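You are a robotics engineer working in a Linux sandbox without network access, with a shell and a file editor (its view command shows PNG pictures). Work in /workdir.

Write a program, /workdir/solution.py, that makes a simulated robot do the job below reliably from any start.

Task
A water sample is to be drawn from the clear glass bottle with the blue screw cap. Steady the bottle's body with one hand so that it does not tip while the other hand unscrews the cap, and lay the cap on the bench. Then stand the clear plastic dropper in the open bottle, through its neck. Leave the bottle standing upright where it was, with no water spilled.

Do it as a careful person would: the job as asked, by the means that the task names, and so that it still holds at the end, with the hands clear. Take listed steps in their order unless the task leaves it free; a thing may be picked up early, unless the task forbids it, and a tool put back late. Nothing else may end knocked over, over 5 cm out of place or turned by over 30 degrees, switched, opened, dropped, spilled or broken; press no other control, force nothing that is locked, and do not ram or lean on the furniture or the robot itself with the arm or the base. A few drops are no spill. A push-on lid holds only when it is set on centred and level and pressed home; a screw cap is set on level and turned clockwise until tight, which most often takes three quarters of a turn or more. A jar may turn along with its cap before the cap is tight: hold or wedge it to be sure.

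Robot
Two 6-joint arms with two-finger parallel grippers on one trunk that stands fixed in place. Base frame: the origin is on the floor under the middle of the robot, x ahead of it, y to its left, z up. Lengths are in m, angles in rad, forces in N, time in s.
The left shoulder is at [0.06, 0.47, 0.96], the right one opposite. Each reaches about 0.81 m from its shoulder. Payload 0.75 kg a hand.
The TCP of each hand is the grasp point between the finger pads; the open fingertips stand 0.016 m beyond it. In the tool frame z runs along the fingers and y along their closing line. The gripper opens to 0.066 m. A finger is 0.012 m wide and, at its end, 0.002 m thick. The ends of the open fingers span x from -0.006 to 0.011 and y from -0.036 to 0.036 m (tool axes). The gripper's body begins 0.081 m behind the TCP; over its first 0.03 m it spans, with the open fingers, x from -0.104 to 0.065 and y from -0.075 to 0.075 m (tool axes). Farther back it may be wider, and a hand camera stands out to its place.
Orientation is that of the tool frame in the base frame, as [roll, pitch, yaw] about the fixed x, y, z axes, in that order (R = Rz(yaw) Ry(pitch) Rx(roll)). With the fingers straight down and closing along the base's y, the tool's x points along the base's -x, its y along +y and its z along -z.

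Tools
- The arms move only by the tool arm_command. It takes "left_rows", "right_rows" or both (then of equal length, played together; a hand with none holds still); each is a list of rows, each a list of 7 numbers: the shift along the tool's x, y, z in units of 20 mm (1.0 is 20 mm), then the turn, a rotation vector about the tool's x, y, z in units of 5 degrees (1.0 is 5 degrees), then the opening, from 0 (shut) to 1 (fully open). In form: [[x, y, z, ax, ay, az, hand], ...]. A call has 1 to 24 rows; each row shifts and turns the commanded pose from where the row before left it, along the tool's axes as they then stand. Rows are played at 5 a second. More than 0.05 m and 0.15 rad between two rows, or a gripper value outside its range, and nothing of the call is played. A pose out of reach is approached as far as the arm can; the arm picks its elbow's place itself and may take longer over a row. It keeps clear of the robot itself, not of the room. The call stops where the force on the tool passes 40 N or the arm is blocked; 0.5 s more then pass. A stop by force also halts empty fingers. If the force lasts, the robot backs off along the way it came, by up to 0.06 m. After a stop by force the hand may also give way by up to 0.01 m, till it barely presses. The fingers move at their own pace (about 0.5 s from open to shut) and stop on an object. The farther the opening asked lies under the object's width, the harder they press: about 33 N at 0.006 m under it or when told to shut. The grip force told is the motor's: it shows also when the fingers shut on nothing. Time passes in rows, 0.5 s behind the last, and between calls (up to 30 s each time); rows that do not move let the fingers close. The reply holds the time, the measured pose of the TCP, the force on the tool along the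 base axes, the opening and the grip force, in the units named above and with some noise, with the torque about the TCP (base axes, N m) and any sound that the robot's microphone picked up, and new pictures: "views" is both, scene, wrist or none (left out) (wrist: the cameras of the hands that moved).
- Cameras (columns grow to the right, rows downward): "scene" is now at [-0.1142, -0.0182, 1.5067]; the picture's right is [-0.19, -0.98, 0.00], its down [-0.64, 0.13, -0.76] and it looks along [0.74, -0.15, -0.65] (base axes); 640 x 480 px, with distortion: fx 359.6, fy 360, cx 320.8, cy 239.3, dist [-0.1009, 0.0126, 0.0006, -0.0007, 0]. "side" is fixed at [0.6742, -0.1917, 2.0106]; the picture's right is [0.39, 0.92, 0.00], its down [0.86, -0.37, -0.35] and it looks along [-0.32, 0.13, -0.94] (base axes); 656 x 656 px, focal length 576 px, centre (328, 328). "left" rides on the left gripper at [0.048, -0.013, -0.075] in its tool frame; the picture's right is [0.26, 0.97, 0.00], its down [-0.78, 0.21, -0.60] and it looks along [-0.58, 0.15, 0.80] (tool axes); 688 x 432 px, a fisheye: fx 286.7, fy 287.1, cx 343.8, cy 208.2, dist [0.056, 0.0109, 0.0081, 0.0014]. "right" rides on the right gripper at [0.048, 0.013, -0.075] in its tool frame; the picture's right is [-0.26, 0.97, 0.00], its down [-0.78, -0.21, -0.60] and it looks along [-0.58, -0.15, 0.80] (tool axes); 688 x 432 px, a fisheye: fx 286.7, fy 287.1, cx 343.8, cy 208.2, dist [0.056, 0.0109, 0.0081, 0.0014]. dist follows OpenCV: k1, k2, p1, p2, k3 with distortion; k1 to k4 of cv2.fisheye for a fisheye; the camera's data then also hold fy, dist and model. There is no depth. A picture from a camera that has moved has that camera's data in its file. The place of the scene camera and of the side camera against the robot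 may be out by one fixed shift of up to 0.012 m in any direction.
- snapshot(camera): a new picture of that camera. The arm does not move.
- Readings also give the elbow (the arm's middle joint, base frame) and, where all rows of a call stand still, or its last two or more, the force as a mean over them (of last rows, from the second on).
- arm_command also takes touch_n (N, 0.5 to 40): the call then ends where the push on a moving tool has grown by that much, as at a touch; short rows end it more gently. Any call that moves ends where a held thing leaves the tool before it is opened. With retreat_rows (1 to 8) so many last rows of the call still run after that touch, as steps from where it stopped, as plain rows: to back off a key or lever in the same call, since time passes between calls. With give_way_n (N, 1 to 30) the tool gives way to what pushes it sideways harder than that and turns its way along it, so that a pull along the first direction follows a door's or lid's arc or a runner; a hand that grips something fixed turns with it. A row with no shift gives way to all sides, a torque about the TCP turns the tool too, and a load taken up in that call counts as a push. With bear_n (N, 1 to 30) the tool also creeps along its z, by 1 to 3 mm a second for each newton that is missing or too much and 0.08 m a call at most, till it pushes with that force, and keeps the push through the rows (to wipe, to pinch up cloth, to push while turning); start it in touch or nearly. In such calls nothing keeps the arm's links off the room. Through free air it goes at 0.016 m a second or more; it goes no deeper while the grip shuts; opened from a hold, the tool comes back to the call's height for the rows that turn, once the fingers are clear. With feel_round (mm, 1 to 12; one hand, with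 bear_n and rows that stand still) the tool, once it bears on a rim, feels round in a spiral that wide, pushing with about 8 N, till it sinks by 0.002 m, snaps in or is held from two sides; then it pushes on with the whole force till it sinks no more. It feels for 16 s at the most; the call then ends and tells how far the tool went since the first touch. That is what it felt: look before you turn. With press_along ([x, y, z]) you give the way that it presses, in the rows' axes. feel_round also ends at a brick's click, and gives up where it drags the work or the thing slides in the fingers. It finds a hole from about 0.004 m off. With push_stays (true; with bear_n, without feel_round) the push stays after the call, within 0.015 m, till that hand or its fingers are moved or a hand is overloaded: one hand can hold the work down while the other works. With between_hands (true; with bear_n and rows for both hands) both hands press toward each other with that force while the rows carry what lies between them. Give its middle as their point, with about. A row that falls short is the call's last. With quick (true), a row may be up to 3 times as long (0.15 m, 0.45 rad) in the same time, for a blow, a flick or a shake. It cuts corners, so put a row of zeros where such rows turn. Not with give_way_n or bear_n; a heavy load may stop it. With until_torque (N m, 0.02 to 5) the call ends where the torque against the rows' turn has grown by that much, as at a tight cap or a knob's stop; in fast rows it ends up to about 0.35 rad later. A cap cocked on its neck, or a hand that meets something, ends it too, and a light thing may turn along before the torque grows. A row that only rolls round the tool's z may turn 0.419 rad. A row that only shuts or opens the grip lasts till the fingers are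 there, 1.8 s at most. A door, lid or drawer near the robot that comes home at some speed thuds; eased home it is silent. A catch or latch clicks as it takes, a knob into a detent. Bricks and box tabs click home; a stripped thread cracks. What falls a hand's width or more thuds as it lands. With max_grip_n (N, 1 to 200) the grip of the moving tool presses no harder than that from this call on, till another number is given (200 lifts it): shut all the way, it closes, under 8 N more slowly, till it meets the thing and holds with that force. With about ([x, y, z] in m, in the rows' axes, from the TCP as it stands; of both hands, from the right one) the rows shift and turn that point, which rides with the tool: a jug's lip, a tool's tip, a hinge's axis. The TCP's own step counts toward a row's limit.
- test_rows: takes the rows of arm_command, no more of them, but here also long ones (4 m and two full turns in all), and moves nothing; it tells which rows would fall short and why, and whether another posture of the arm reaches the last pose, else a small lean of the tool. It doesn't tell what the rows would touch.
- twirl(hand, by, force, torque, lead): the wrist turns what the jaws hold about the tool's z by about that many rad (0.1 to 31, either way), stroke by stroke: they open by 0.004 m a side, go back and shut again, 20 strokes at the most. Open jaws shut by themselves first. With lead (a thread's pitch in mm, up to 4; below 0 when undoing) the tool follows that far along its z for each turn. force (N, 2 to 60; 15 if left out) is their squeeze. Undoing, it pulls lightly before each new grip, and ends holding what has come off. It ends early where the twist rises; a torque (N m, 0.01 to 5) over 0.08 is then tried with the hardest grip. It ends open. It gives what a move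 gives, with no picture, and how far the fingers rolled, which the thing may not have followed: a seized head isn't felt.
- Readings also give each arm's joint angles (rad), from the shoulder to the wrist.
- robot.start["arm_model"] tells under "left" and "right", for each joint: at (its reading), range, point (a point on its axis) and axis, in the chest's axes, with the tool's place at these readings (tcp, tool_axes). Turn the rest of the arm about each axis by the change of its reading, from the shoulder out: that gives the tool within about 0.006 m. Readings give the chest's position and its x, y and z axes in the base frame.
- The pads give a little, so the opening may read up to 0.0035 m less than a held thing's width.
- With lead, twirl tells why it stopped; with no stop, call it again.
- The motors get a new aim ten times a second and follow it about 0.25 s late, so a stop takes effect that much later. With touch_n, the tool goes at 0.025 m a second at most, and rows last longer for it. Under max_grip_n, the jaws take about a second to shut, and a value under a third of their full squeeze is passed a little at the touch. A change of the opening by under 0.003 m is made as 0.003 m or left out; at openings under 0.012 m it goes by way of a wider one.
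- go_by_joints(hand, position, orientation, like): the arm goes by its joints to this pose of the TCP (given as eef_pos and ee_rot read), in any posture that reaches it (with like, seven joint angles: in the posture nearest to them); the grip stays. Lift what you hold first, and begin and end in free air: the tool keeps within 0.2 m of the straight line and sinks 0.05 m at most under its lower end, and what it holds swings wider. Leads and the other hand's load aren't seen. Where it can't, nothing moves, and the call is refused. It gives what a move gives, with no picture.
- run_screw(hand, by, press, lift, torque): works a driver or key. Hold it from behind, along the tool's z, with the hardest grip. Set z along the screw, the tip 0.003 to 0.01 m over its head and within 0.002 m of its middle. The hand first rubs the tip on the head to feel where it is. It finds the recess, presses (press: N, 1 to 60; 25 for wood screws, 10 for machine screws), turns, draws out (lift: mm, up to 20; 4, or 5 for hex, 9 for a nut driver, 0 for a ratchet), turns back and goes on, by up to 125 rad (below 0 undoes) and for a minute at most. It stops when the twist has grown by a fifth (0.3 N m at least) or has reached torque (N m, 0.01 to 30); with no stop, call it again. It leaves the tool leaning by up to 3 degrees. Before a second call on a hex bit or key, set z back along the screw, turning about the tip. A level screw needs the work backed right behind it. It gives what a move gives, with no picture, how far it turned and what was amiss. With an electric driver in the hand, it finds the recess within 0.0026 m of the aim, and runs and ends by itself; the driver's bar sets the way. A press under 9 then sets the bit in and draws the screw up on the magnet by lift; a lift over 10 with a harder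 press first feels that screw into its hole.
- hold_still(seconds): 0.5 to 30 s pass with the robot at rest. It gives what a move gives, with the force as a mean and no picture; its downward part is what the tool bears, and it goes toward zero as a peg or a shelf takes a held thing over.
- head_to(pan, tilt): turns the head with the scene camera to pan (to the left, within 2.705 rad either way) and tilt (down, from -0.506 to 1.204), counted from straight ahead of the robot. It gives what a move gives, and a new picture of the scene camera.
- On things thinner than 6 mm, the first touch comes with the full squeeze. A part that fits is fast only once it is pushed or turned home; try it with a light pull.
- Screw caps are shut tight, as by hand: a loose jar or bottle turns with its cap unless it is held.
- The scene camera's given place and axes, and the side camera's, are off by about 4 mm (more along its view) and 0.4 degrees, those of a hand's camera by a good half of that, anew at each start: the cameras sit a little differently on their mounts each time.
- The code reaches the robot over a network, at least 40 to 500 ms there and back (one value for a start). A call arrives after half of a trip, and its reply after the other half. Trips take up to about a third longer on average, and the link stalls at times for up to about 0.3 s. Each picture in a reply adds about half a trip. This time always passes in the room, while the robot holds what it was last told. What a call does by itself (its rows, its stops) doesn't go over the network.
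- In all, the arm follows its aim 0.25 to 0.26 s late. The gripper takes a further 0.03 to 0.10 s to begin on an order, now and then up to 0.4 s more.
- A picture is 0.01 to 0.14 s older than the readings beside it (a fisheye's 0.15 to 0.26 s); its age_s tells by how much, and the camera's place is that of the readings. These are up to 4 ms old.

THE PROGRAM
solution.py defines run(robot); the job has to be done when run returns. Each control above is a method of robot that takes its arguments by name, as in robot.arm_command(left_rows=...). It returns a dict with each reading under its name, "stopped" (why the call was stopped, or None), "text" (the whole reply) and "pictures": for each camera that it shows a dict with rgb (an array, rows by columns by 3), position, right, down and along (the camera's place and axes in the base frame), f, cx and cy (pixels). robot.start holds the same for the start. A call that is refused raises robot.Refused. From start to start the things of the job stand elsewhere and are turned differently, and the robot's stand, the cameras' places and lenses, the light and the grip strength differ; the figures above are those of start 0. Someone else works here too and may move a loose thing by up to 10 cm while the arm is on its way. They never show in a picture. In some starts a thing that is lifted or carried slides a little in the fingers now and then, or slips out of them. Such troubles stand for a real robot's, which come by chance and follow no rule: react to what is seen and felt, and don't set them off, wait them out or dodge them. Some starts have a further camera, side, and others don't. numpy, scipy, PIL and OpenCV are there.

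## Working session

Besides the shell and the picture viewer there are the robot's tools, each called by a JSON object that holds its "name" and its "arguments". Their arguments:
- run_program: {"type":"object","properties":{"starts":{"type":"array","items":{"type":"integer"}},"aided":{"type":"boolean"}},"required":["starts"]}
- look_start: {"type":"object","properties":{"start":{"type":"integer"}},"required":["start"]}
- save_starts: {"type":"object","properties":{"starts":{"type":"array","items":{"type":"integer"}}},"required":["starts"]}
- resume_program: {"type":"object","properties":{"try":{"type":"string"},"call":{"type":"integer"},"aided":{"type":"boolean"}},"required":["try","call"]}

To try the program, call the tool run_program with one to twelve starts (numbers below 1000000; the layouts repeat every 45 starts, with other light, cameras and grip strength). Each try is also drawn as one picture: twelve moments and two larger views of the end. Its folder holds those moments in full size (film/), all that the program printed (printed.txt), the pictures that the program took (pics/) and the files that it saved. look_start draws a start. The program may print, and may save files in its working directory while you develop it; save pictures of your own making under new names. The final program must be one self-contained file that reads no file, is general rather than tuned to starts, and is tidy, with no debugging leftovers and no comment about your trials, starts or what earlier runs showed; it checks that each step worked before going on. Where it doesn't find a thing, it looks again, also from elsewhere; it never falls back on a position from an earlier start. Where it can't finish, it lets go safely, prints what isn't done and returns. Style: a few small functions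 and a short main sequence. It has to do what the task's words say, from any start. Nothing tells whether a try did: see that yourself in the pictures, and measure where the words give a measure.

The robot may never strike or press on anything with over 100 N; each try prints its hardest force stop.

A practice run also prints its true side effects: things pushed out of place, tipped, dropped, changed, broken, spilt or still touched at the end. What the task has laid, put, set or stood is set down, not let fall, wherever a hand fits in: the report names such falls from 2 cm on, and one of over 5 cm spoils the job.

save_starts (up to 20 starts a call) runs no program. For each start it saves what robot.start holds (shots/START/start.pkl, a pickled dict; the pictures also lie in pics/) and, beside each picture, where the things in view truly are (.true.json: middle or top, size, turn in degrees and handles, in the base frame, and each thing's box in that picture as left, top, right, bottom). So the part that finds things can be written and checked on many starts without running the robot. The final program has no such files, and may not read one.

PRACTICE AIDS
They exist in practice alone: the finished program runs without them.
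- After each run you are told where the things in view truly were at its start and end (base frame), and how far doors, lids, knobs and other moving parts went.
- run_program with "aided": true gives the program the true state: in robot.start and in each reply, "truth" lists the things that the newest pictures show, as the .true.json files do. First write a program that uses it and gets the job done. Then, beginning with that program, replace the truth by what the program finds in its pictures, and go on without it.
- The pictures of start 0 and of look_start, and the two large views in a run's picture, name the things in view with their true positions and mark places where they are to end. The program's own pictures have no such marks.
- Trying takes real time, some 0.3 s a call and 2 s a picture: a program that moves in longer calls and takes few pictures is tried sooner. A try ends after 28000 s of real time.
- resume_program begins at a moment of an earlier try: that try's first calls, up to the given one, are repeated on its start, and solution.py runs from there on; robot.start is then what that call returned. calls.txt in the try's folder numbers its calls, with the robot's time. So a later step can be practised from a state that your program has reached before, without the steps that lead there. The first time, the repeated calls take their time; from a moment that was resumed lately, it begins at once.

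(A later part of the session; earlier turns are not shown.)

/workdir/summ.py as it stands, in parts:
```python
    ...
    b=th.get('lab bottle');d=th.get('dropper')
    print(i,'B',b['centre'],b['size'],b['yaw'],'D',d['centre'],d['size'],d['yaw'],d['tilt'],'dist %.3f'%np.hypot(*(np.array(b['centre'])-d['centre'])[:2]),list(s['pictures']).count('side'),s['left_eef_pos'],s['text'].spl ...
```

View /workdir/v/scene0.jpg

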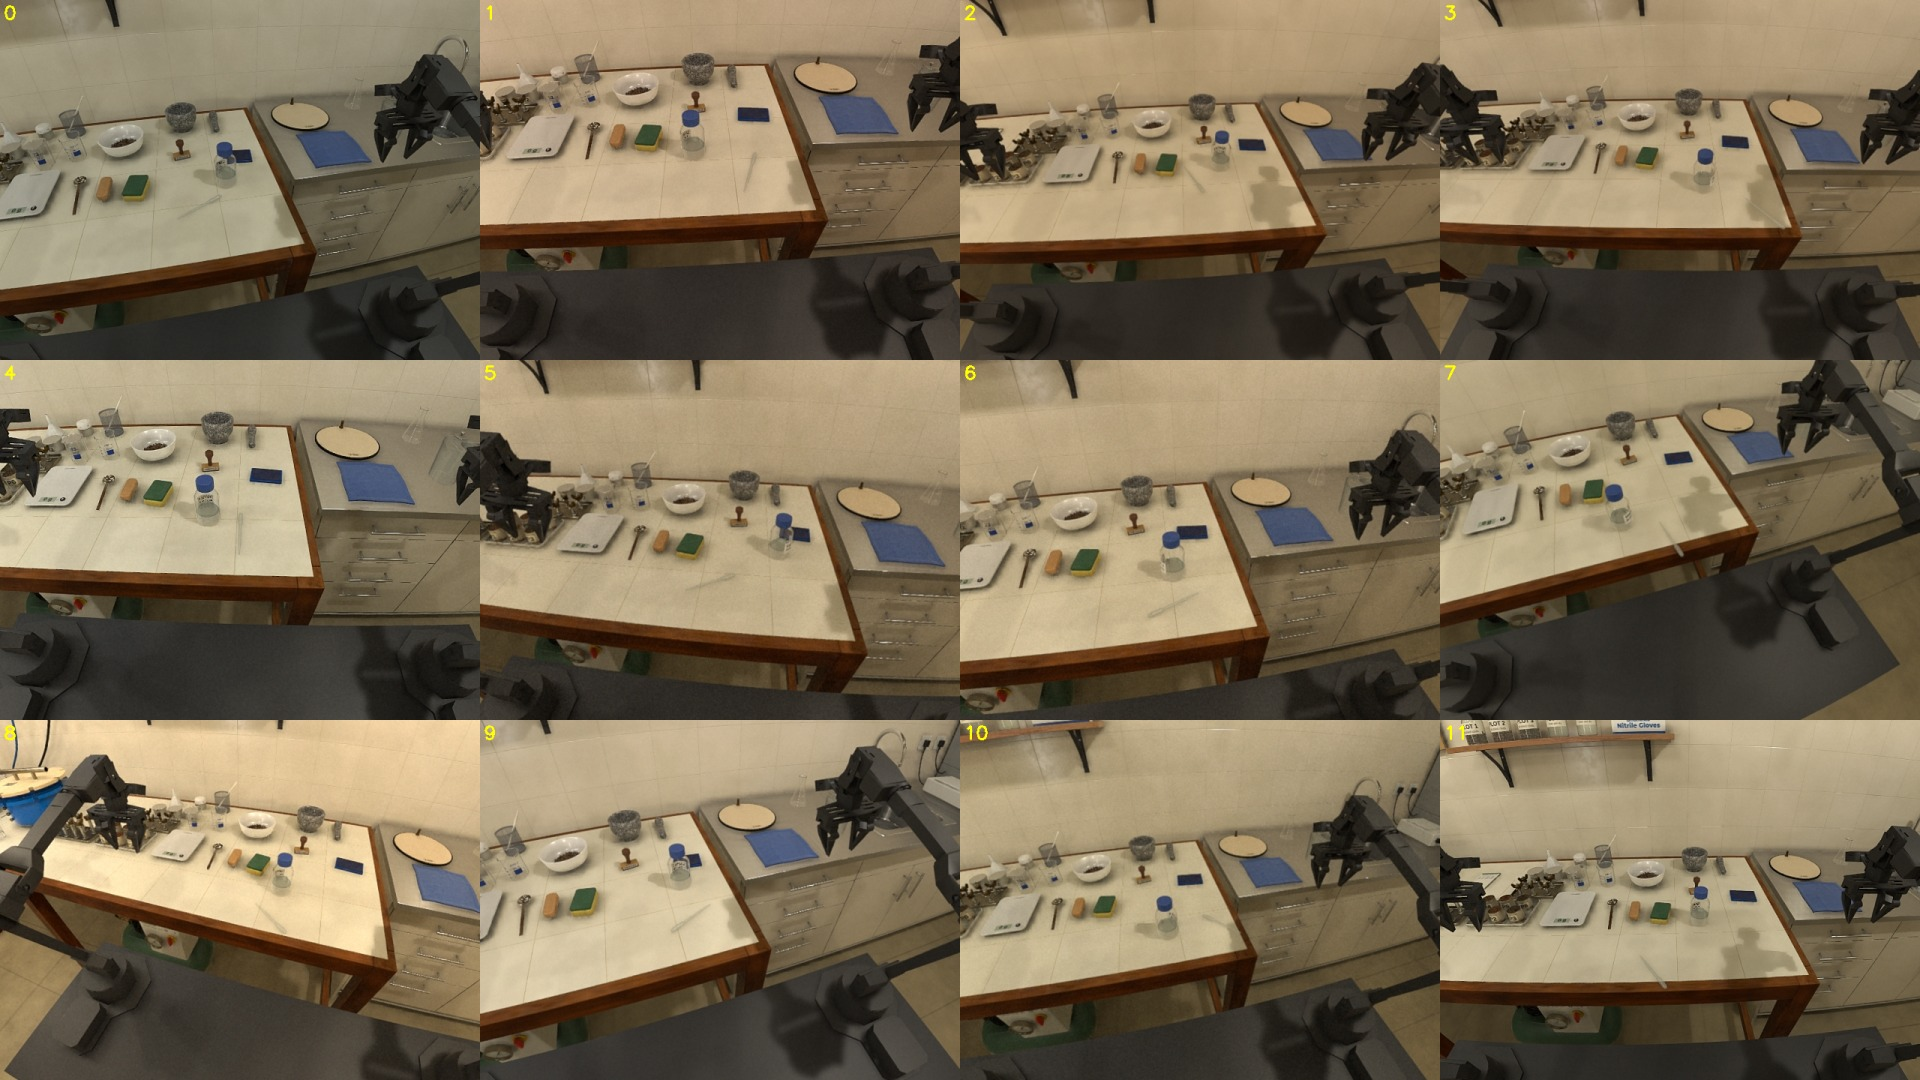

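View /workdir/v/scene1.jpg

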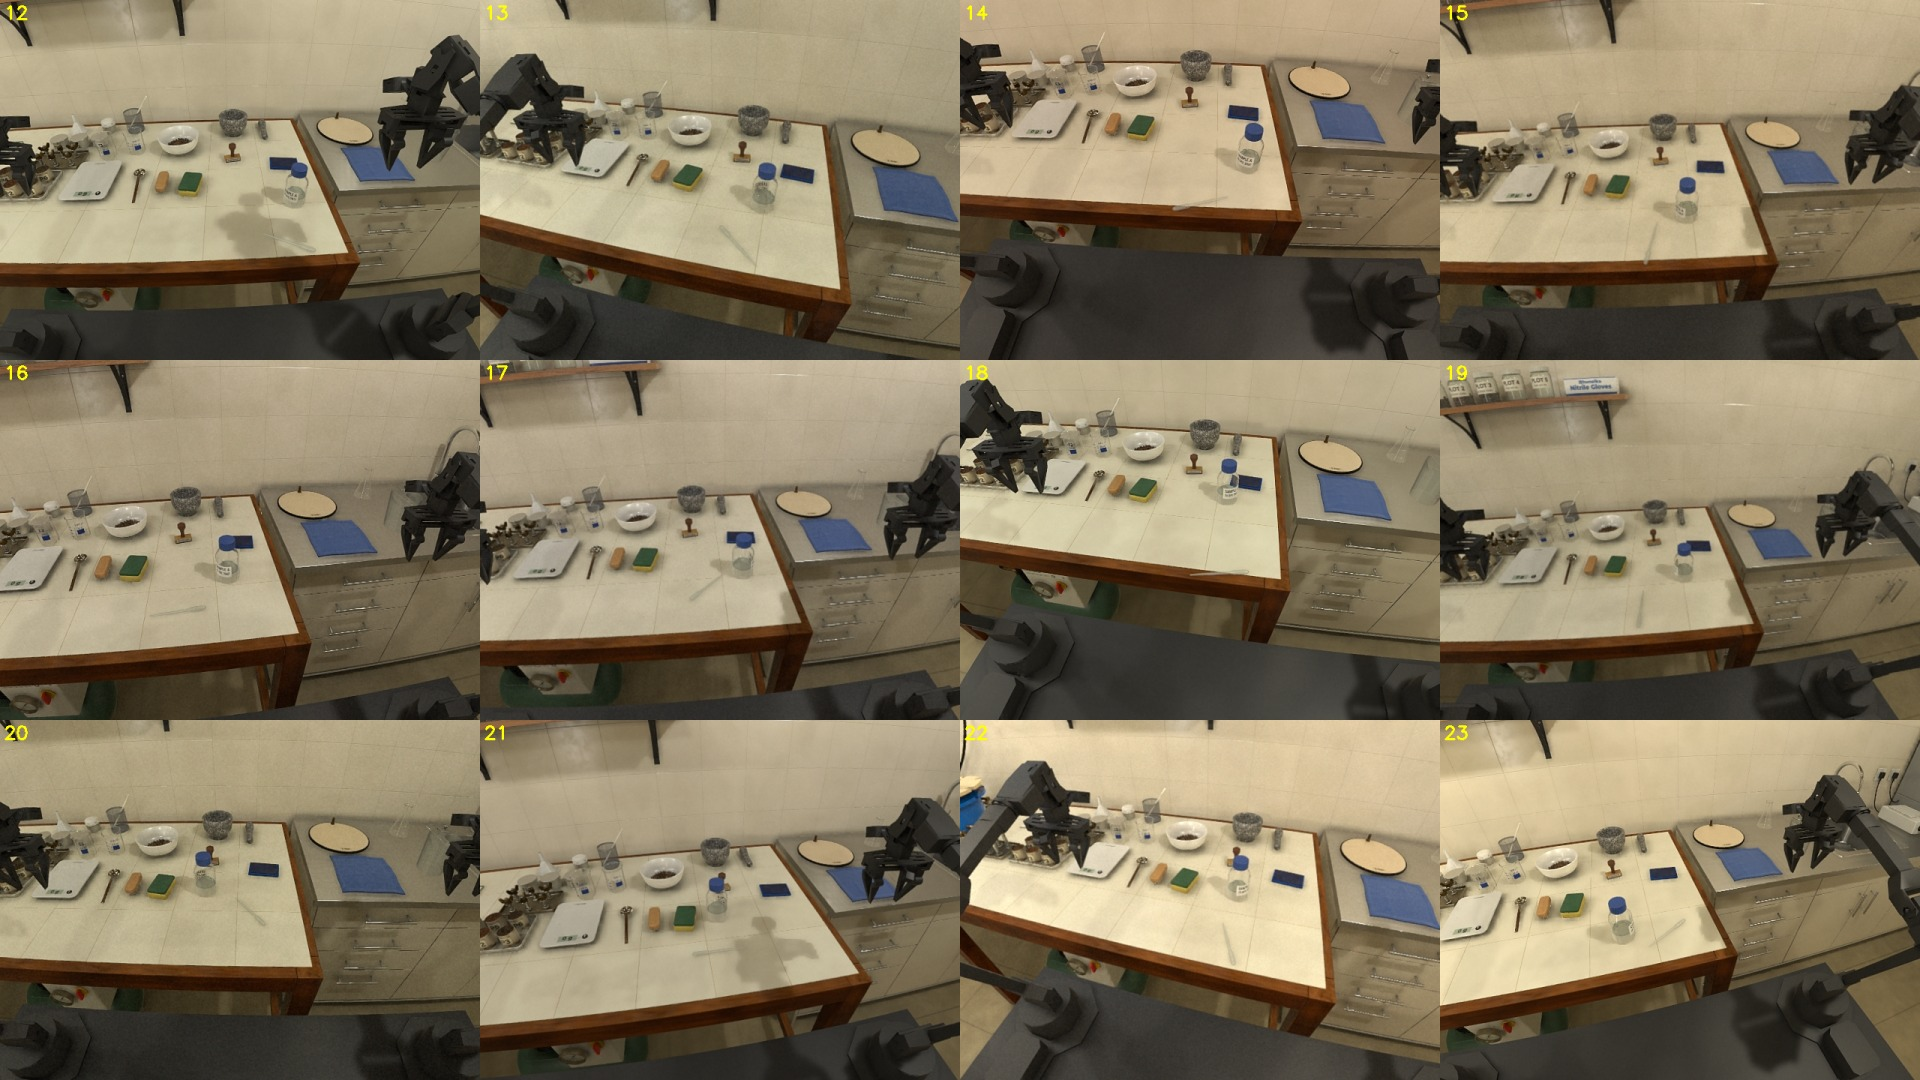

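View /workdir/v/scene2.jpg

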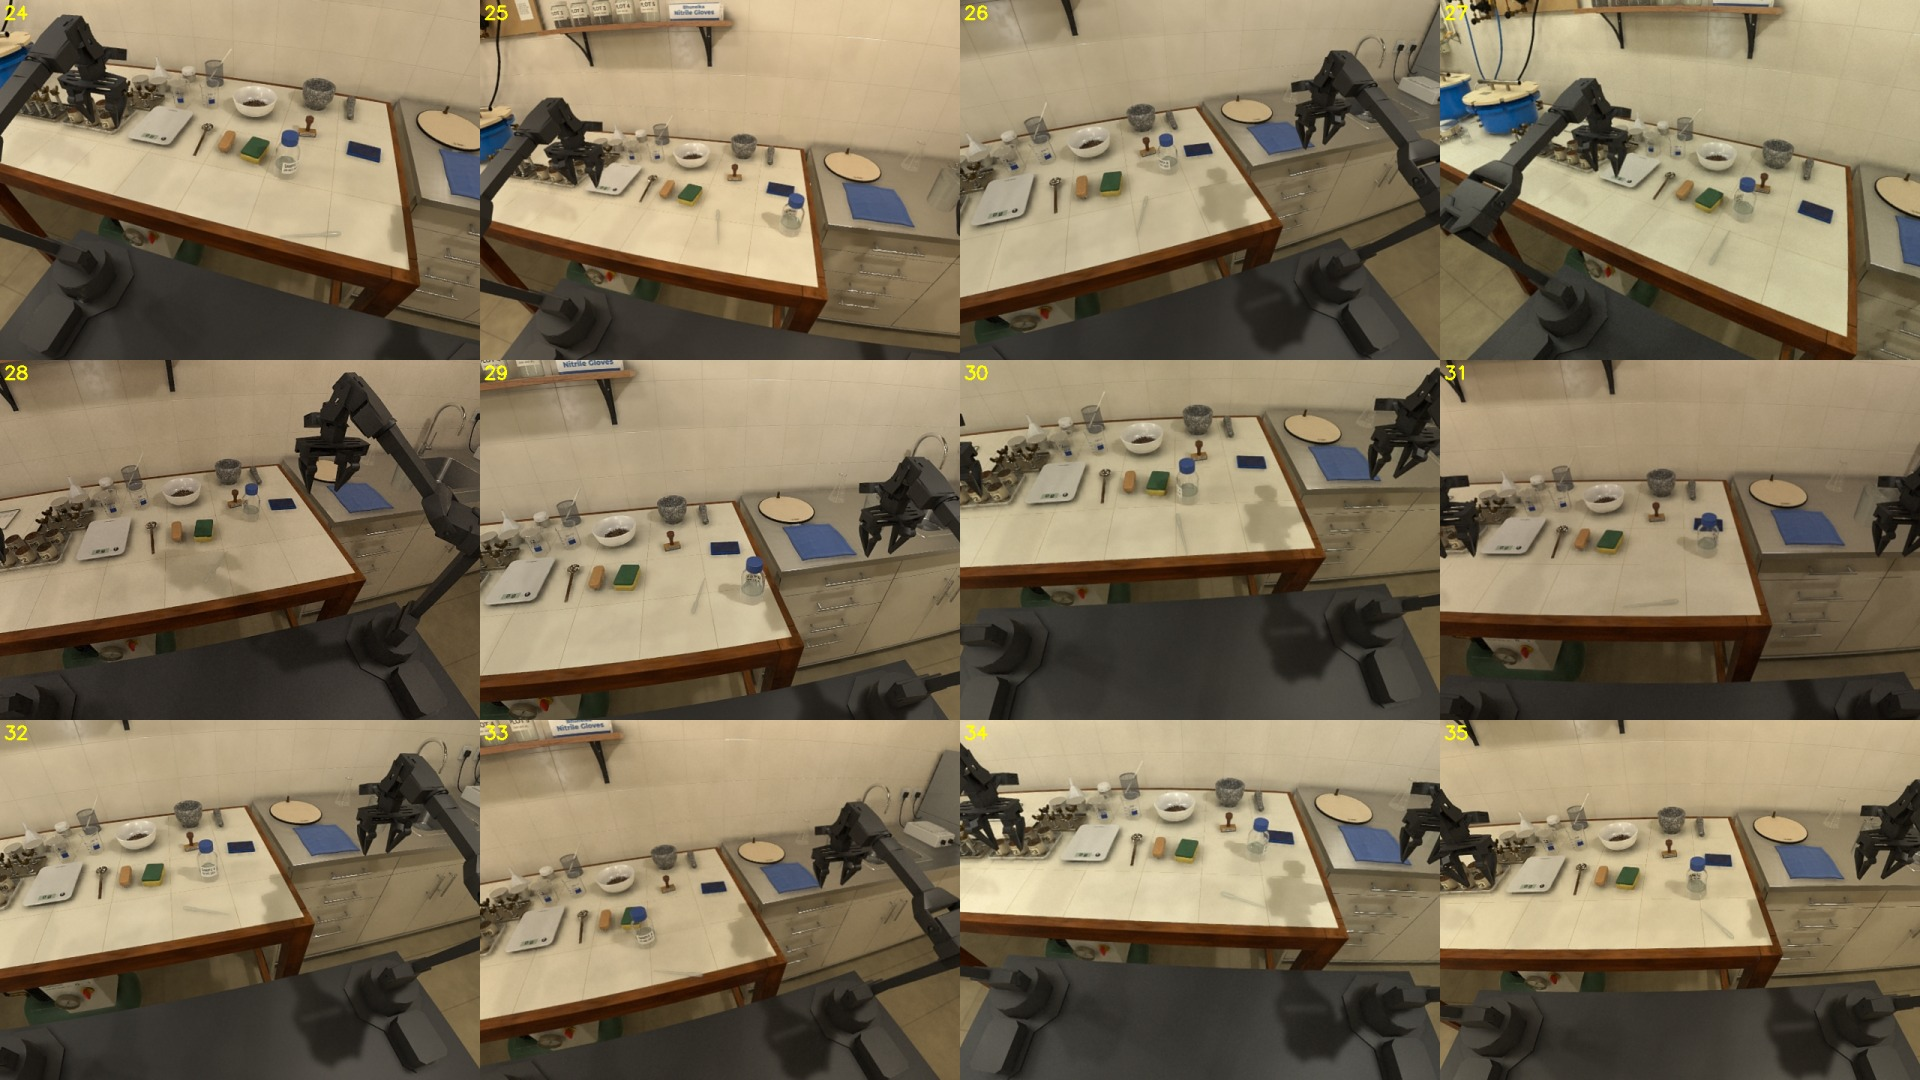

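View /workdir/v/scene3.jpg

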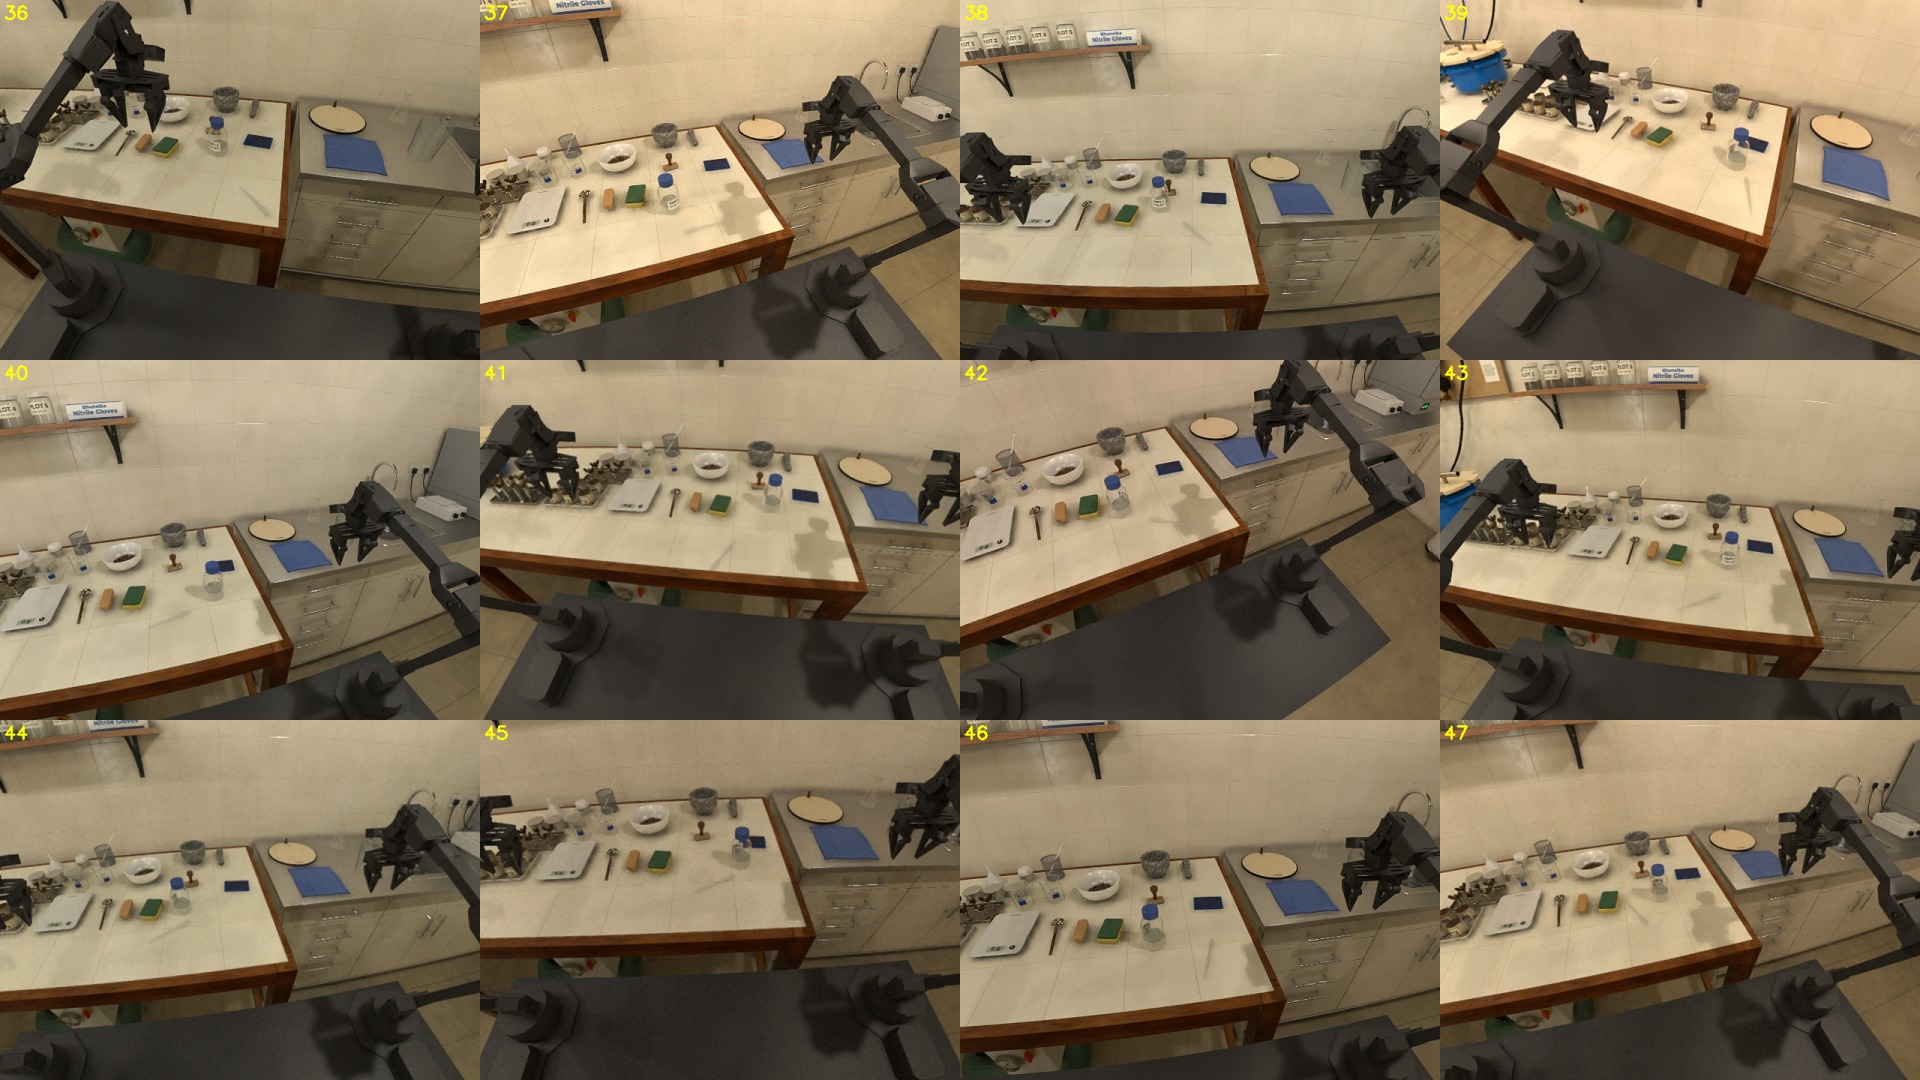

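```bash
cd /workdir; cat > summ2.py <<'E'
import json,glob,pickle,os
import numpy as np
ids=sorted(int(d) for d in os.listdir('shots'))
for i in ids[:45]:
    th={}
    for f in glob.glob(f'shots/{i}/pics/*.true.json'):
        for t in json.load(open(f))['things']: th[t['name']]=t
    s=pickle.load(open(f'shots/{i}/start.pkl','rb'))
    b=np.array(th['lab bottle']['centre']);d=np.array(th['dropper']['centre'])
    L=np.array(s['arm_model']['left']['point'][1]);R=np.array(s['arm_model']['right']['point'][1])
    f=lambda p,q:np.hypot(*(p-q)[:2])
    sc=s['pictures']['scene']
    print(i,L,'B L%.3f R%.3f'%(f(b,L),f(b,R)),'D L%.3f R%.3f'%(f(d,L),f(d,R)),sc['position'],sc['f'],s['pictures']['left']['f'],s['pictures']['side']['position'],th.get('cap',{}).get('centre'),th.get('cap',{}).get('size'))
E
python3 summ2.py; grep -h -o '{"name": "cap"[^}]*}' shots/3/pics/*.true.json; grep -h -o '{"name": "sponge"[^}]*}' shots/4/pics/*.true.json
```

```text
0 [0.06 0.47 0.  ] B L0.768 R0.619 D L0.627 R0.605 [-0.1142 -0.0182  1.5067] 359.6 286.7 [ 0.6742 -0.1917  2.0106] None None
1 [0.06 0.47 0.  ] B L0.621 R0.676 D L0.691 R0.498 [-0.1198 -0.0051  1.4946] 372.2 286.7 [0.4483 0.0187 2.0561] None None
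2 [0.06 0.47 0.  ] B L0.778 R0.618 D L0.654 R0.632 [-0.1152 -0.006   1.5019] 313.5 286.7 [0.6899 0.1325 2.0165] None None
3 [0.06 0.47 0.  ] B L0.662 R0.552 D L0.770 R0.342 [-1.1630e-01  1.2000e-03  1.4997e+00] 312.9 286.7 [0.0042 0.0222 2.0133] [0.442, -0.071, 1.039] [0.047, 0.047, 0.026]
4 [0.06 0.47 0.  ] B L0.549 R0.712 D L0.578 R0.600 [-0.1199  0.0021  1.4943] 370.9 286.7 [0.8563 0.0941 2.3011] [0.474, 0.109, 1.039] [0.047, 0.047, 0.026]
5 [0.06 0.47 0.  ] B L0.777 R0.635 D L0.525 R0.675 [-0.1108  0.0099  1.511 ] 365.9 286.7 [ 0.6326 -0.0626  2.0389] None None
6 [0.06 0.47 0.  ] B L0.667 R0.614 D L0.587 R0.543 [-0.1111 -0.0164  1.5122] 374.2 286.7 [ 0.6078 -0.0197  2.0058] None None
7 [0.06 0.47 0.  ] B L0.576 R0.588 D L0.637 R0.420 [-0.1291 -0.0254  1.4874] 314.8 286.7 [-0.1009  0.0294  1.9926] None None
8 [0.06 0.47 0.  ] B L0.608 R0.713 D L0.501 R0.635 [-0.1205  0.0269  1.4994] 323.4 286.7 [ 0.5669 -0.1208  2.0177] None None
9 [0.06 0.47 0.  ] B L0.791 R0.621 D L0.691 R0.494 [-0.1193 -0.0292  1.5027] 359.4 286.7 [0.6357 0.148  2.0168] None None
10 [0.06 0.47 0.  ] B L0.642 R0.582 D L0.795 R0.459 [-0.1138 -0.0212  1.5087] 311.4 286.7 [0.6348 0.0061 2.0134] None None
11 [0.06 0.47 0.  ] B L0.787 R0.636 D L0.515 R0.599 [-0.1087 -0.0042  1.5148] 324.8 286.7 [0.3474 0.234  2.0282] None None
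12 [0.06 0.47 0.  ] B L0.806 R0.495 D L0.685 R0.399 [-0.1114 -0.0054  1.5089] 341.8 286.7 [ 0.1863 -0.1092  1.9773] [0.484, -0.215, 1.039] [0.047, 0.047, 0.026]
13 [0.06 0.47 0.  ] B L0.629 R0.673 D L0.484 R0.619 [-0.1132  0.0214  1.51  ] 378.7 286.7 [0.1546 0.0217 2.0354] None None
14 [0.06 0.47 0.  ] B L0.694 R0.511 D L0.505 R0.534 [-0.1218  0.0034  1.4918] 350.2 286.7 [ 0.3177 -0.0392  2.0526] [0.43, -0.117, 1.039] [0.047, 0.047, 0.026]
15 [0.06 0.47 0.  ] B L0.646 R0.555 D L0.498 R0.587 [-0.1113 -0.0042  1.5091] 332.0 286.7 [ 0.2564 -0.2489  2.0203] [0.432, -0.058, 1.039] [0.047, 0.047, 0.026]
16 [0.06 0.47 0.  ] B L0.735 R0.645 D L0.536 R0.666 [-0.1084 -0.0125  1.5175] 378.7 286.7 [ 0.7073 -0.127   1.9984] None None
17 [0.06 0.47 0.  ] B L0.782 R0.582 D L0.653 R0.613 [-0.1085 -0.0084  1.5162] 352.3 286.7 [ 0.596  -0.015   2.0426] [0.543, -0.145, 1.039] [0.047, 0.047, 0.026]
18 [0.06 0.47 0.  ] B L0.716 R0.771 D L0.505 R0.565 [-0.1187  0.0128  1.4973] 371.8 286.7 [0.4298 0.0562 2.0557] None None
19 [0.06 0.47 0.  ] B L0.710 R0.592 D L0.501 R0.626 [-0.1086 -0.0103  1.5164] 296.3 286.7 [0.4425 0.0174 2.0465] None None
20 [0.06 0.47 0.  ] B L0.613 R0.787 D L0.636 R0.613 [-1.1350e-01  9.0000e-04  1.5047e+00] 357.2 286.7 [0.4951 0.1591 2.0467] [0.57, 0.13, 1.039] [0.047, 0.047, 0.026]
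21 [0.06 0.47 0.  ] B L0.793 R0.625 D L0.680 R0.513 [-0.111  -0.0163  1.5124] 356.2 286.7 [0.251  0.0633 2.0508] None None
22 [0.06 0.47 0.  ] B L0.626 R0.754 D L0.483 R0.627 [-0.1174  0.0243  1.5034] 352.4 286.7 [ 0.6231 -0.0341  2.0122] None None
23 [0.06 0.47 0.  ] B L0.566 R0.594 D L0.666 R0.471 [-0.1161 -0.0241  1.5056] 322.0 286.7 [ 0.046  -0.1042  2.0158] None None
24 [0.06 0.47 0.  ] B L0.604 R0.704 D L0.560 R0.498 [-0.1207  0.0263  1.4989] 368.2 286.7 [-0.0138  0.1777  1.9754] None None
25 [0.06 0.47 0.  ] B L0.705 R0.556 D L0.504 R0.721 [-0.1102  0.0201  1.5162] 312.1 286.7 [ 0.0112 -0.0627  1.983 ] [0.475, -0.1, 1.039] [0.047, 0.047, 0.026]
26 [0.06 0.47 0.  ] B L0.811 R0.643 D L0.586 R0.585 [-0.1179 -0.0293  1.5052] 331.1 286.7 [0.5801 0.1166 2.0481] None None
27 [0.06 0.47 0.  ] B L0.590 R0.802 D L0.449 R0.727 [-0.1184  0.0446  1.517 ] 353.4 286.7 [0.5702 0.0152 2.0349] [0.56, 0.157, 1.039] [0.047, 0.047, 0.026]
28 [0.06 0.47 0.  ] B L0.894 R0.628 D L0.612 R0.544 [-0.1163 -0.0196  1.5034] 317.7 286.7 [ 0.3856 -0.1596  2.0063] [0.634, -0.215, 1.039] [0.047, 0.047, 0.026]
29 [0.06 0.47 0.  ] B L0.772 R0.457 D L0.657 R0.586 [-0.1091 -0.0164  1.5171] 352.0 286.7 [0.5699 0.0526 2.0348] [0.433, -0.206, 1.039] [0.047, 0.047, 0.026]
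30 [0.06 0.47 0.  ] B L0.660 R0.633 D L0.547 R0.559 [-0.1235 -0.006   1.4895] 336.0 286.7 [0.2902 0.1079 2.0475] None None
31 [0.06 0.47 0.  ] B L0.776 R0.643 D L0.498 R0.619 [-1.1020e-01 -9.0000e-04  1.5113e+00] 365.4 286.7 [0.4328 0.0713 2.0539] None None
32 [0.06 0.47 0.  ] B L0.748 R0.660 D L0.613 R0.558 [-0.1182 -0.0203  1.5003] 336.9 286.7 [ 0.6942 -0.0425  2.0128] None None
33 [0.06 0.47 0.  ] B L0.551 R0.675 D L0.530 R0.519 [-0.1141 -0.0264  1.5106] 299.8 286.7 [0.0253 0.2345 1.9896] [0.45, 0.081, 1.039] [0.047, 0.047, 0.026]
34 [0.06 0.47 0.  ] B L0.816 R0.600 D L0.653 R0.466 [-0.1211  0.004   1.4927] 331.3 286.7 [ 0.866  -0.0548  2.307 ] [0.575, -0.163, 1.039] [0.047, 0.047, 0.026]
35 [0.06 0.47 0.  ] B L0.691 R0.596 D L0.661 R0.461 [-0.1164 -0.0018  1.4995] 321.2 286.7 [ 0.0498 -0.2028  1.9904] None None
36 [0.06 0.47 0.  ] B L0.636 R0.909 D L0.543 R0.634 [-0.1153  0.0156  1.5036] 332.7 286.7 [ 0.4608 -0.1353  2.0275] [0.647, 0.224, 1.039] [0.047, 0.047, 0.026]
37 [0.06 0.47 0.  ] B L0.660 R0.607 D L0.678 R0.449 [-0.1154 -0.0297  1.5102] 307.5 286.7 [ 0.1937 -0.173   2.0281] None None
38 [0.06 0.47 0.  ] B L0.657 R0.849 D L0.624 R0.639 [-0.1065 -0.002   1.5206] 298.5 286.7 [0.0897 0.0308 2.0046] None None
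39 [0.06 0.47 0.  ] B L0.637 R0.790 D L0.584 R0.648 [-0.1226  0.0358  1.5014] 333.3 286.7 [0.4963 0.06   2.0688] None None
40 [0.06 0.47 0.  ] B L0.743 R0.589 D L0.560 R0.655 [-0.1087 -0.028   1.5261] 304.4 286.7 [0.2295 0.0087 2.0492] [0.526, -0.109, 1.039] [0.047, 0.047, 0.026]
41 [0.06 0.47 0.  ] B L0.796 R0.644 D L0.506 R0.585 [-0.1191  0.0096  1.4961] 303.2 286.7 [ 0.4087 -0.1502  2.0437] None None
42 [0.06 0.47 0.  ] B L0.672 R0.631 D L0.715 R0.439 [-0.1309 -0.0351  1.4897] 300.4 286.7 [ 0.4195 -0.1585  2.0413] None None
43 [0.06 0.47 0.  ] B L0.739 R0.638 D L0.539 R0.573 [-0.1097  0.0132  1.5146] 297.5 286.7 [0.2998 0.2037 2.0328] None None
44 [0.06 0.47 0.  ] B L0.621 R0.773 D L0.508 R0.736 [-0.1123 -0.0148  1.5091] 297.7 286.7 [0.6041 0.032  2.049 ] None None
{"name": "cap", "centre": [0.442, -0.071, 1.039], "size": [0.047, 0.047, 0.026], "yaw": -7.0, "tilt": 0, "foot_top_z": [1.026, 1.052]}
{"name": "cap", "centre": [0.442, -0.071, 1.039], "size": [0.047, 0.047, 0.026], "yaw": -7.0, "tilt": 0, "foot_top_z": [1.026, 1.052]}
{"name": "cap", "centre": [0.442, -0.071, 1.039], "size": [0.047, 0.047, 0.026], "yaw": -7.0, "tilt": 0, "foot_top_z": [1.026, 1.052], "box": [343, 198, 365, 220]}
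{"name": "cap", "centre": [0.442, -0.071, 1.039], "size": [0.047, 0.047, 0.026], "yaw": -7.0, "tilt": 0, "foot_top_z": [1.026, 1.052], "box": [347, 275, 371, 301]}
{"name": "sponge", "centre": [0.57, 0.28, 0.926], "corners": [[0.619, 0.302, 0.913], [0.531, 0.317, 0.913], [0.521, 0.258, 0.927], [0.609, 0.243, 0.939]], "top_z": 0.942, "box": [139, 230, 150, 242]}
{"name": "sponge", "centre": [0.57, 0.28, 0.926], "corners": [[0.619, 0.302, 0.913], [0.531, 0.317, 0.913], [0.521, 0.258, 0.927], [0.609, 0.243, 0.939]], "top_z": 0.942}
{"name": "sponge", "centre": [0.57, 0.28, 0.926], "corners": [[0.619, 0.302, 0.913], [0.531, 0.317, 0.913], [0.521, 0.258, 0.927], [0.609, 0.243, 0.939]], "top_z": 0.942, "box": [191, 160, 231, 197]}
{"name": "sponge", "centre": [0.57, 0.28, 0.926], "corners": [[0.619, 0.302, 0.913], [0.531, 0.317, 0.913], [0.521, 0.258, 0.927], [0.609, 0.243, 0.939]], "top_z": 0.942, "box": [424, 470, 470, 529]}
```

```bash
cd /workdir; python3 -c "
import cv2,numpy as np,json
ims=[]
for i in [4,7,14,24,23,12,29,10]:
    im=cv2.imread(f'shots/{i}/pics/000_scene.png')
    t=[t for t in json.load(open(f'shots/{i}/pics/000_scene.true.json'))['things'] if t['name']=='lab bottle'][0]
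    l,tp,r,b=t['box']; cx,cy=(l+r)//2,(tp+b)//2-8
    ims.append(cv2.resize(im[cy-45:cy+45,cx-35:cx+35],None,fx=6,fy=6,interpolation=cv2.INTER_CUBIC))
cv2.imwrite('v/a.jpg',np.vstack([np.hstack(ims[:4]),np.hstack(ims[4:])]))
"
```

```text
(no output)
```

View /workdir/v/a.jpg

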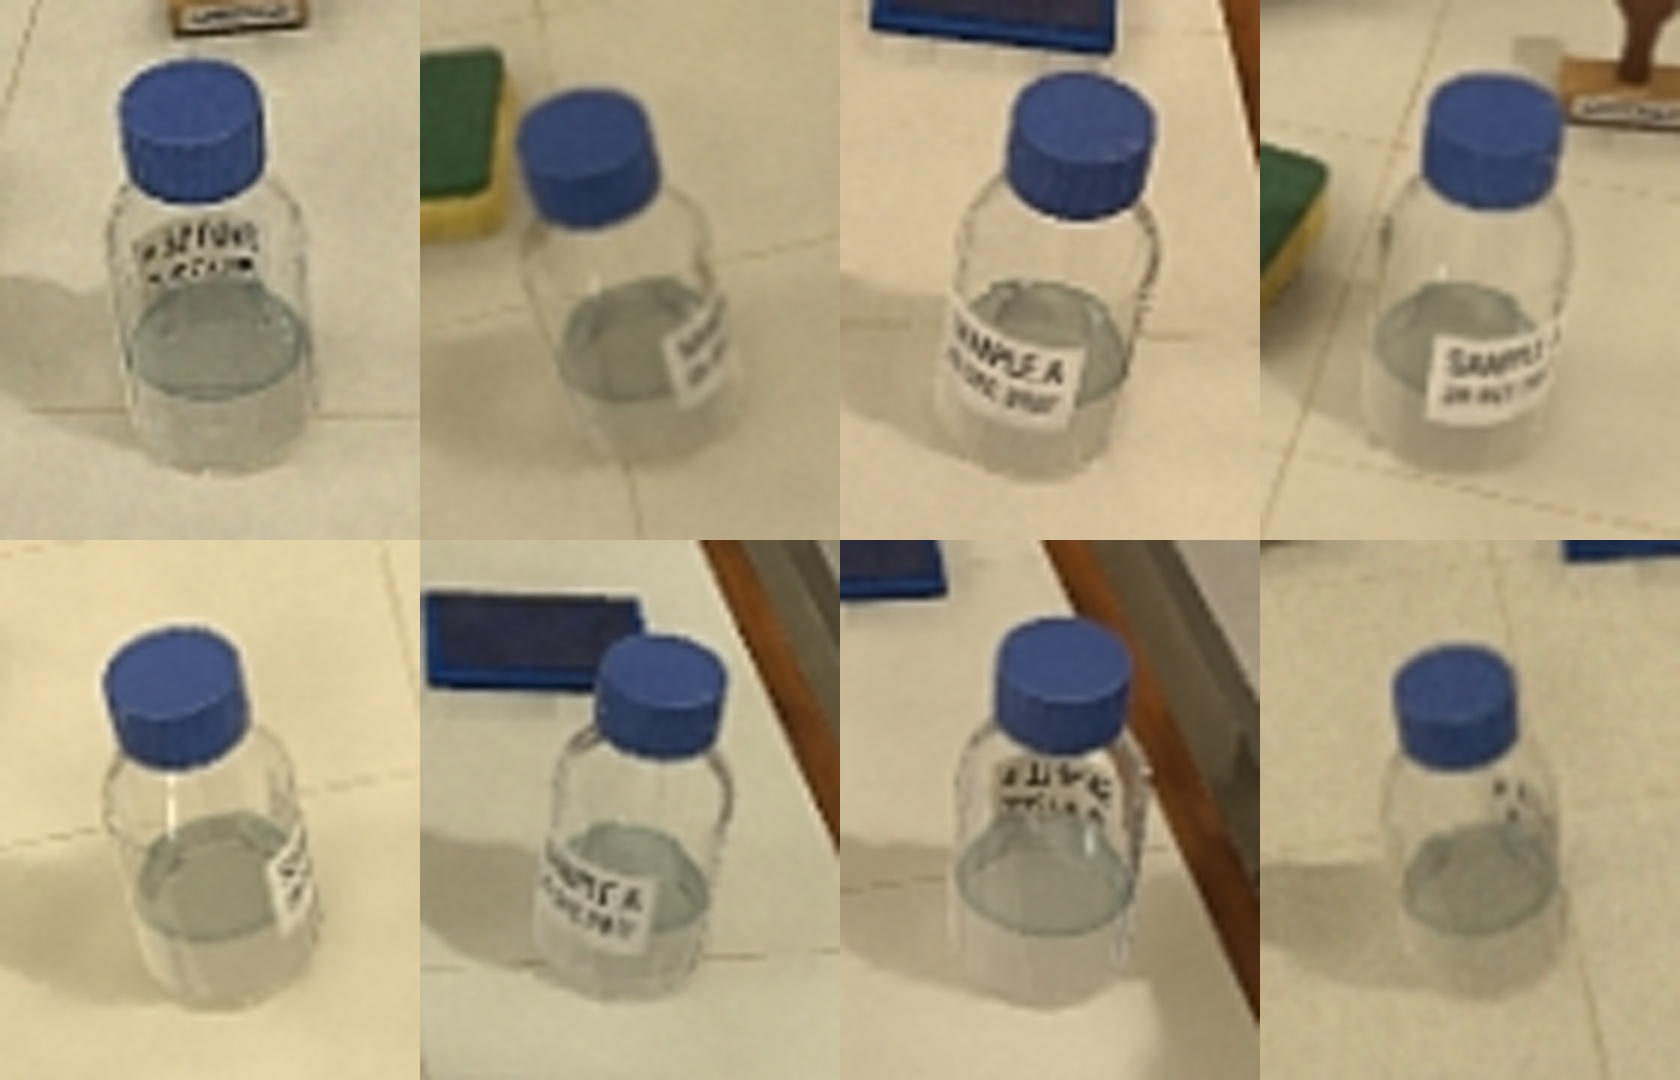

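```bash
cd /workdir; mkdir -p dev; cat > dev/base0.py <<'E'
import numpy as np, cv2, pickle
from scipy.spatial.transform import Rotation as Rot
np.set_printoptions(precision=4, suppress=True, linewidth=200)
SIDE={'left':1,'right':-1}
def rot(axis,a): return Rot.from_euler(axis,a).as_matrix()
def aim(yaw,pitch,roll=0.):
    """tool pointing along azimuth yaw, pitch below horizontal; roll 0 = tool x underneath"""
    return rot('z',yaw)@rot('y',pitch+np.pi/2)@rot('z',roll)
class Arm:
    def __init__(s,rb,name):
        s.rb=rb; s.name=name; s.sh=np.array([0.06,0.47*SIDE[name],0.96]); s.p,s.R=s.meas(); s.g=1.0
    def meas(s):
        r=s.rb.last
        return np.array(r[s.name+'_eef_pos']),Rot.from_euler('xyz',r[s.name+'_ee_rot']).as_matrix()
    def rows(s,p,R,g=None,v=0.03,w=0.14):
        g=s.g if g is None else g
        rv=Rot.from_matrix(s.R.T@R).as_rotvec(); d=p-s.p
        n=int(max(1,np.ceil(np.linalg.norm(d)/v),np.ceil(np.linalg.norm(rv)/w)))
        out=[];Rc=s.R
        for i in range(n):
            out.append([*(Rc.T@d/n/0.02),*(np.degrees(rv/n)/5),g]); Rc=Rc@Rot.from_rotvec(rv/n).as_matrix()
        s.p,s.R,s.g=np.array(p,float),R,g
        return [[float(x) for x in r] for r in out]
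    def go(s,p=None,R=None,g=None,v=0.03,w=0.14,still=0,**k):
        rows=s.rows(s.p if p is None else np.array(p,float),s.R if R is None else R,g,v,w)+[[0]*6+[s.g]]*still
        views=k.pop('views',None)
        while rows:
            kk=dict(k)
            if views and len(rows)<=24: kk['views']=views
            r=s.rb.call('arm_command',**{s.name+'_rows':rows[:24]},**kk); rows=rows[24:]
            if r['stopped']: print('STOP',r['stopped']); break
        s.report(); return r
    def report(s,tag=''):
        p,R=s.meas(); r=s.rb.last; n=s.name
        print(f"[{s.rb.n}] t={r['time']:.1f} {n} {tag} p",p,'err mm',np.round((p-s.p)*1e3,1),'deg',np.round(np.degrees(Rot.from_matrix(R@s.R.T).as_rotvec()),1),'w',r[n+'_width'],r[n+'_finger_force'],'F',r[n+'_contact_force'],'T',r[n+'_wrist_torque'],'q',r[n+'_joint angles'])
class RB:
    def __init__(s,robot): s.r=robot; s.last=dict(robot.start); s.n=0; s.log=[]
    def call(s,f,**k):
        r=getattr(s.r,f)(**k); s.n+=1; s.last.update(r); s.log.append((f,k,r)); return r
    def truth(s,show=True):
        r=s.call('snapshot',camera='side'); t={x['name']:x for x in r['truth']}
        if show:
            for n in('lab bottle','cap','dropper'):
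                if n in t: print('    ',n,t[n]['centre'],'yaw',t[n].get('yaw'),'tilt',t[n].get('tilt'))
        return t
    def save(s): pickle.dump((s.r.start,s.log),open('log.pkl','wb'))
E
cat > dev/e1.py <<'E'
def run(robot):
    rb=RB(robot); L=Arm(rb,'left'); Rr=Arm(rb,'right')
    try:
        print(robot.start['truth'])
        B=np.array([t for t in robot.start['truth'] if t['name']=='lab bottle'][0]['centre']); B[2]=0
        D=np.array([t for t in robot.start['truth'] if t['name']=='dropper'][0]['centre'])
        r=L.go(still=3); print(r['text']); print(r.keys())
        az=np.arctan2(*(B-Rr.sh)[1::-1]); u=np.array([np.cos(az),np.sin(az),0])
        Rr.go(B-0.2*u+[0,0,1.12],aim(az,0.5),views='both')
        for i in range(3): Rr.go(still=2)
        Rr.go(B-0.10*u+[0,0,1.02],aim(az,0.45),views='both')
        Rr.go(B-0.06*u+[0,0,1.02],aim(az,0.45),views='both')
        Rr.go(B-0.06*u+[0,0,1.03],aim(az,0.2),views='both')
        print(rb.last['truth'])
        r=rb.call('snapshot',camera='side'); print(r['text'],r.keys(),r.get('truth'))
        Rr.go(B-0.2*u+[0,0,1.12],aim(az,0.5))
        Rr.go([0.3,-0.3,1.158],aim(0,np.pi/2))
        az=np.arctan2(*(B-L.sh)[1::-1]); u=np.array([np.cos(az),np.sin(az),0])
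        L.go(B-0.15*u+[0,0,1.12],aim(az,np.pi/2),views='both')
        L.go(B-0.08*u+[0,0,1.10],aim(az,np.pi/2),views='both')
        L.go(B-0.04*u+[0,0,1.10],aim(az,np.pi/2),views='both')
        L.go([0.33,0.1,1.1],aim(az,np.pi/2),views='both')
        L.go([0.36,0.02,1.02],aim(0,np.pi/2),views='both')
        L.go([0.36,0.02,0.97],aim(0,np.pi/2),views='both')
        L.go([0.36,0.02,1.1],aim(0,np.pi/2))
        r=rb.call('head_to',pan=0.0,tilt=0.85); print(r['text'])
    finally: rb.save()
E
cat dev/base0.py dev/e1.py > solution.py
```

```text
(no output)
```

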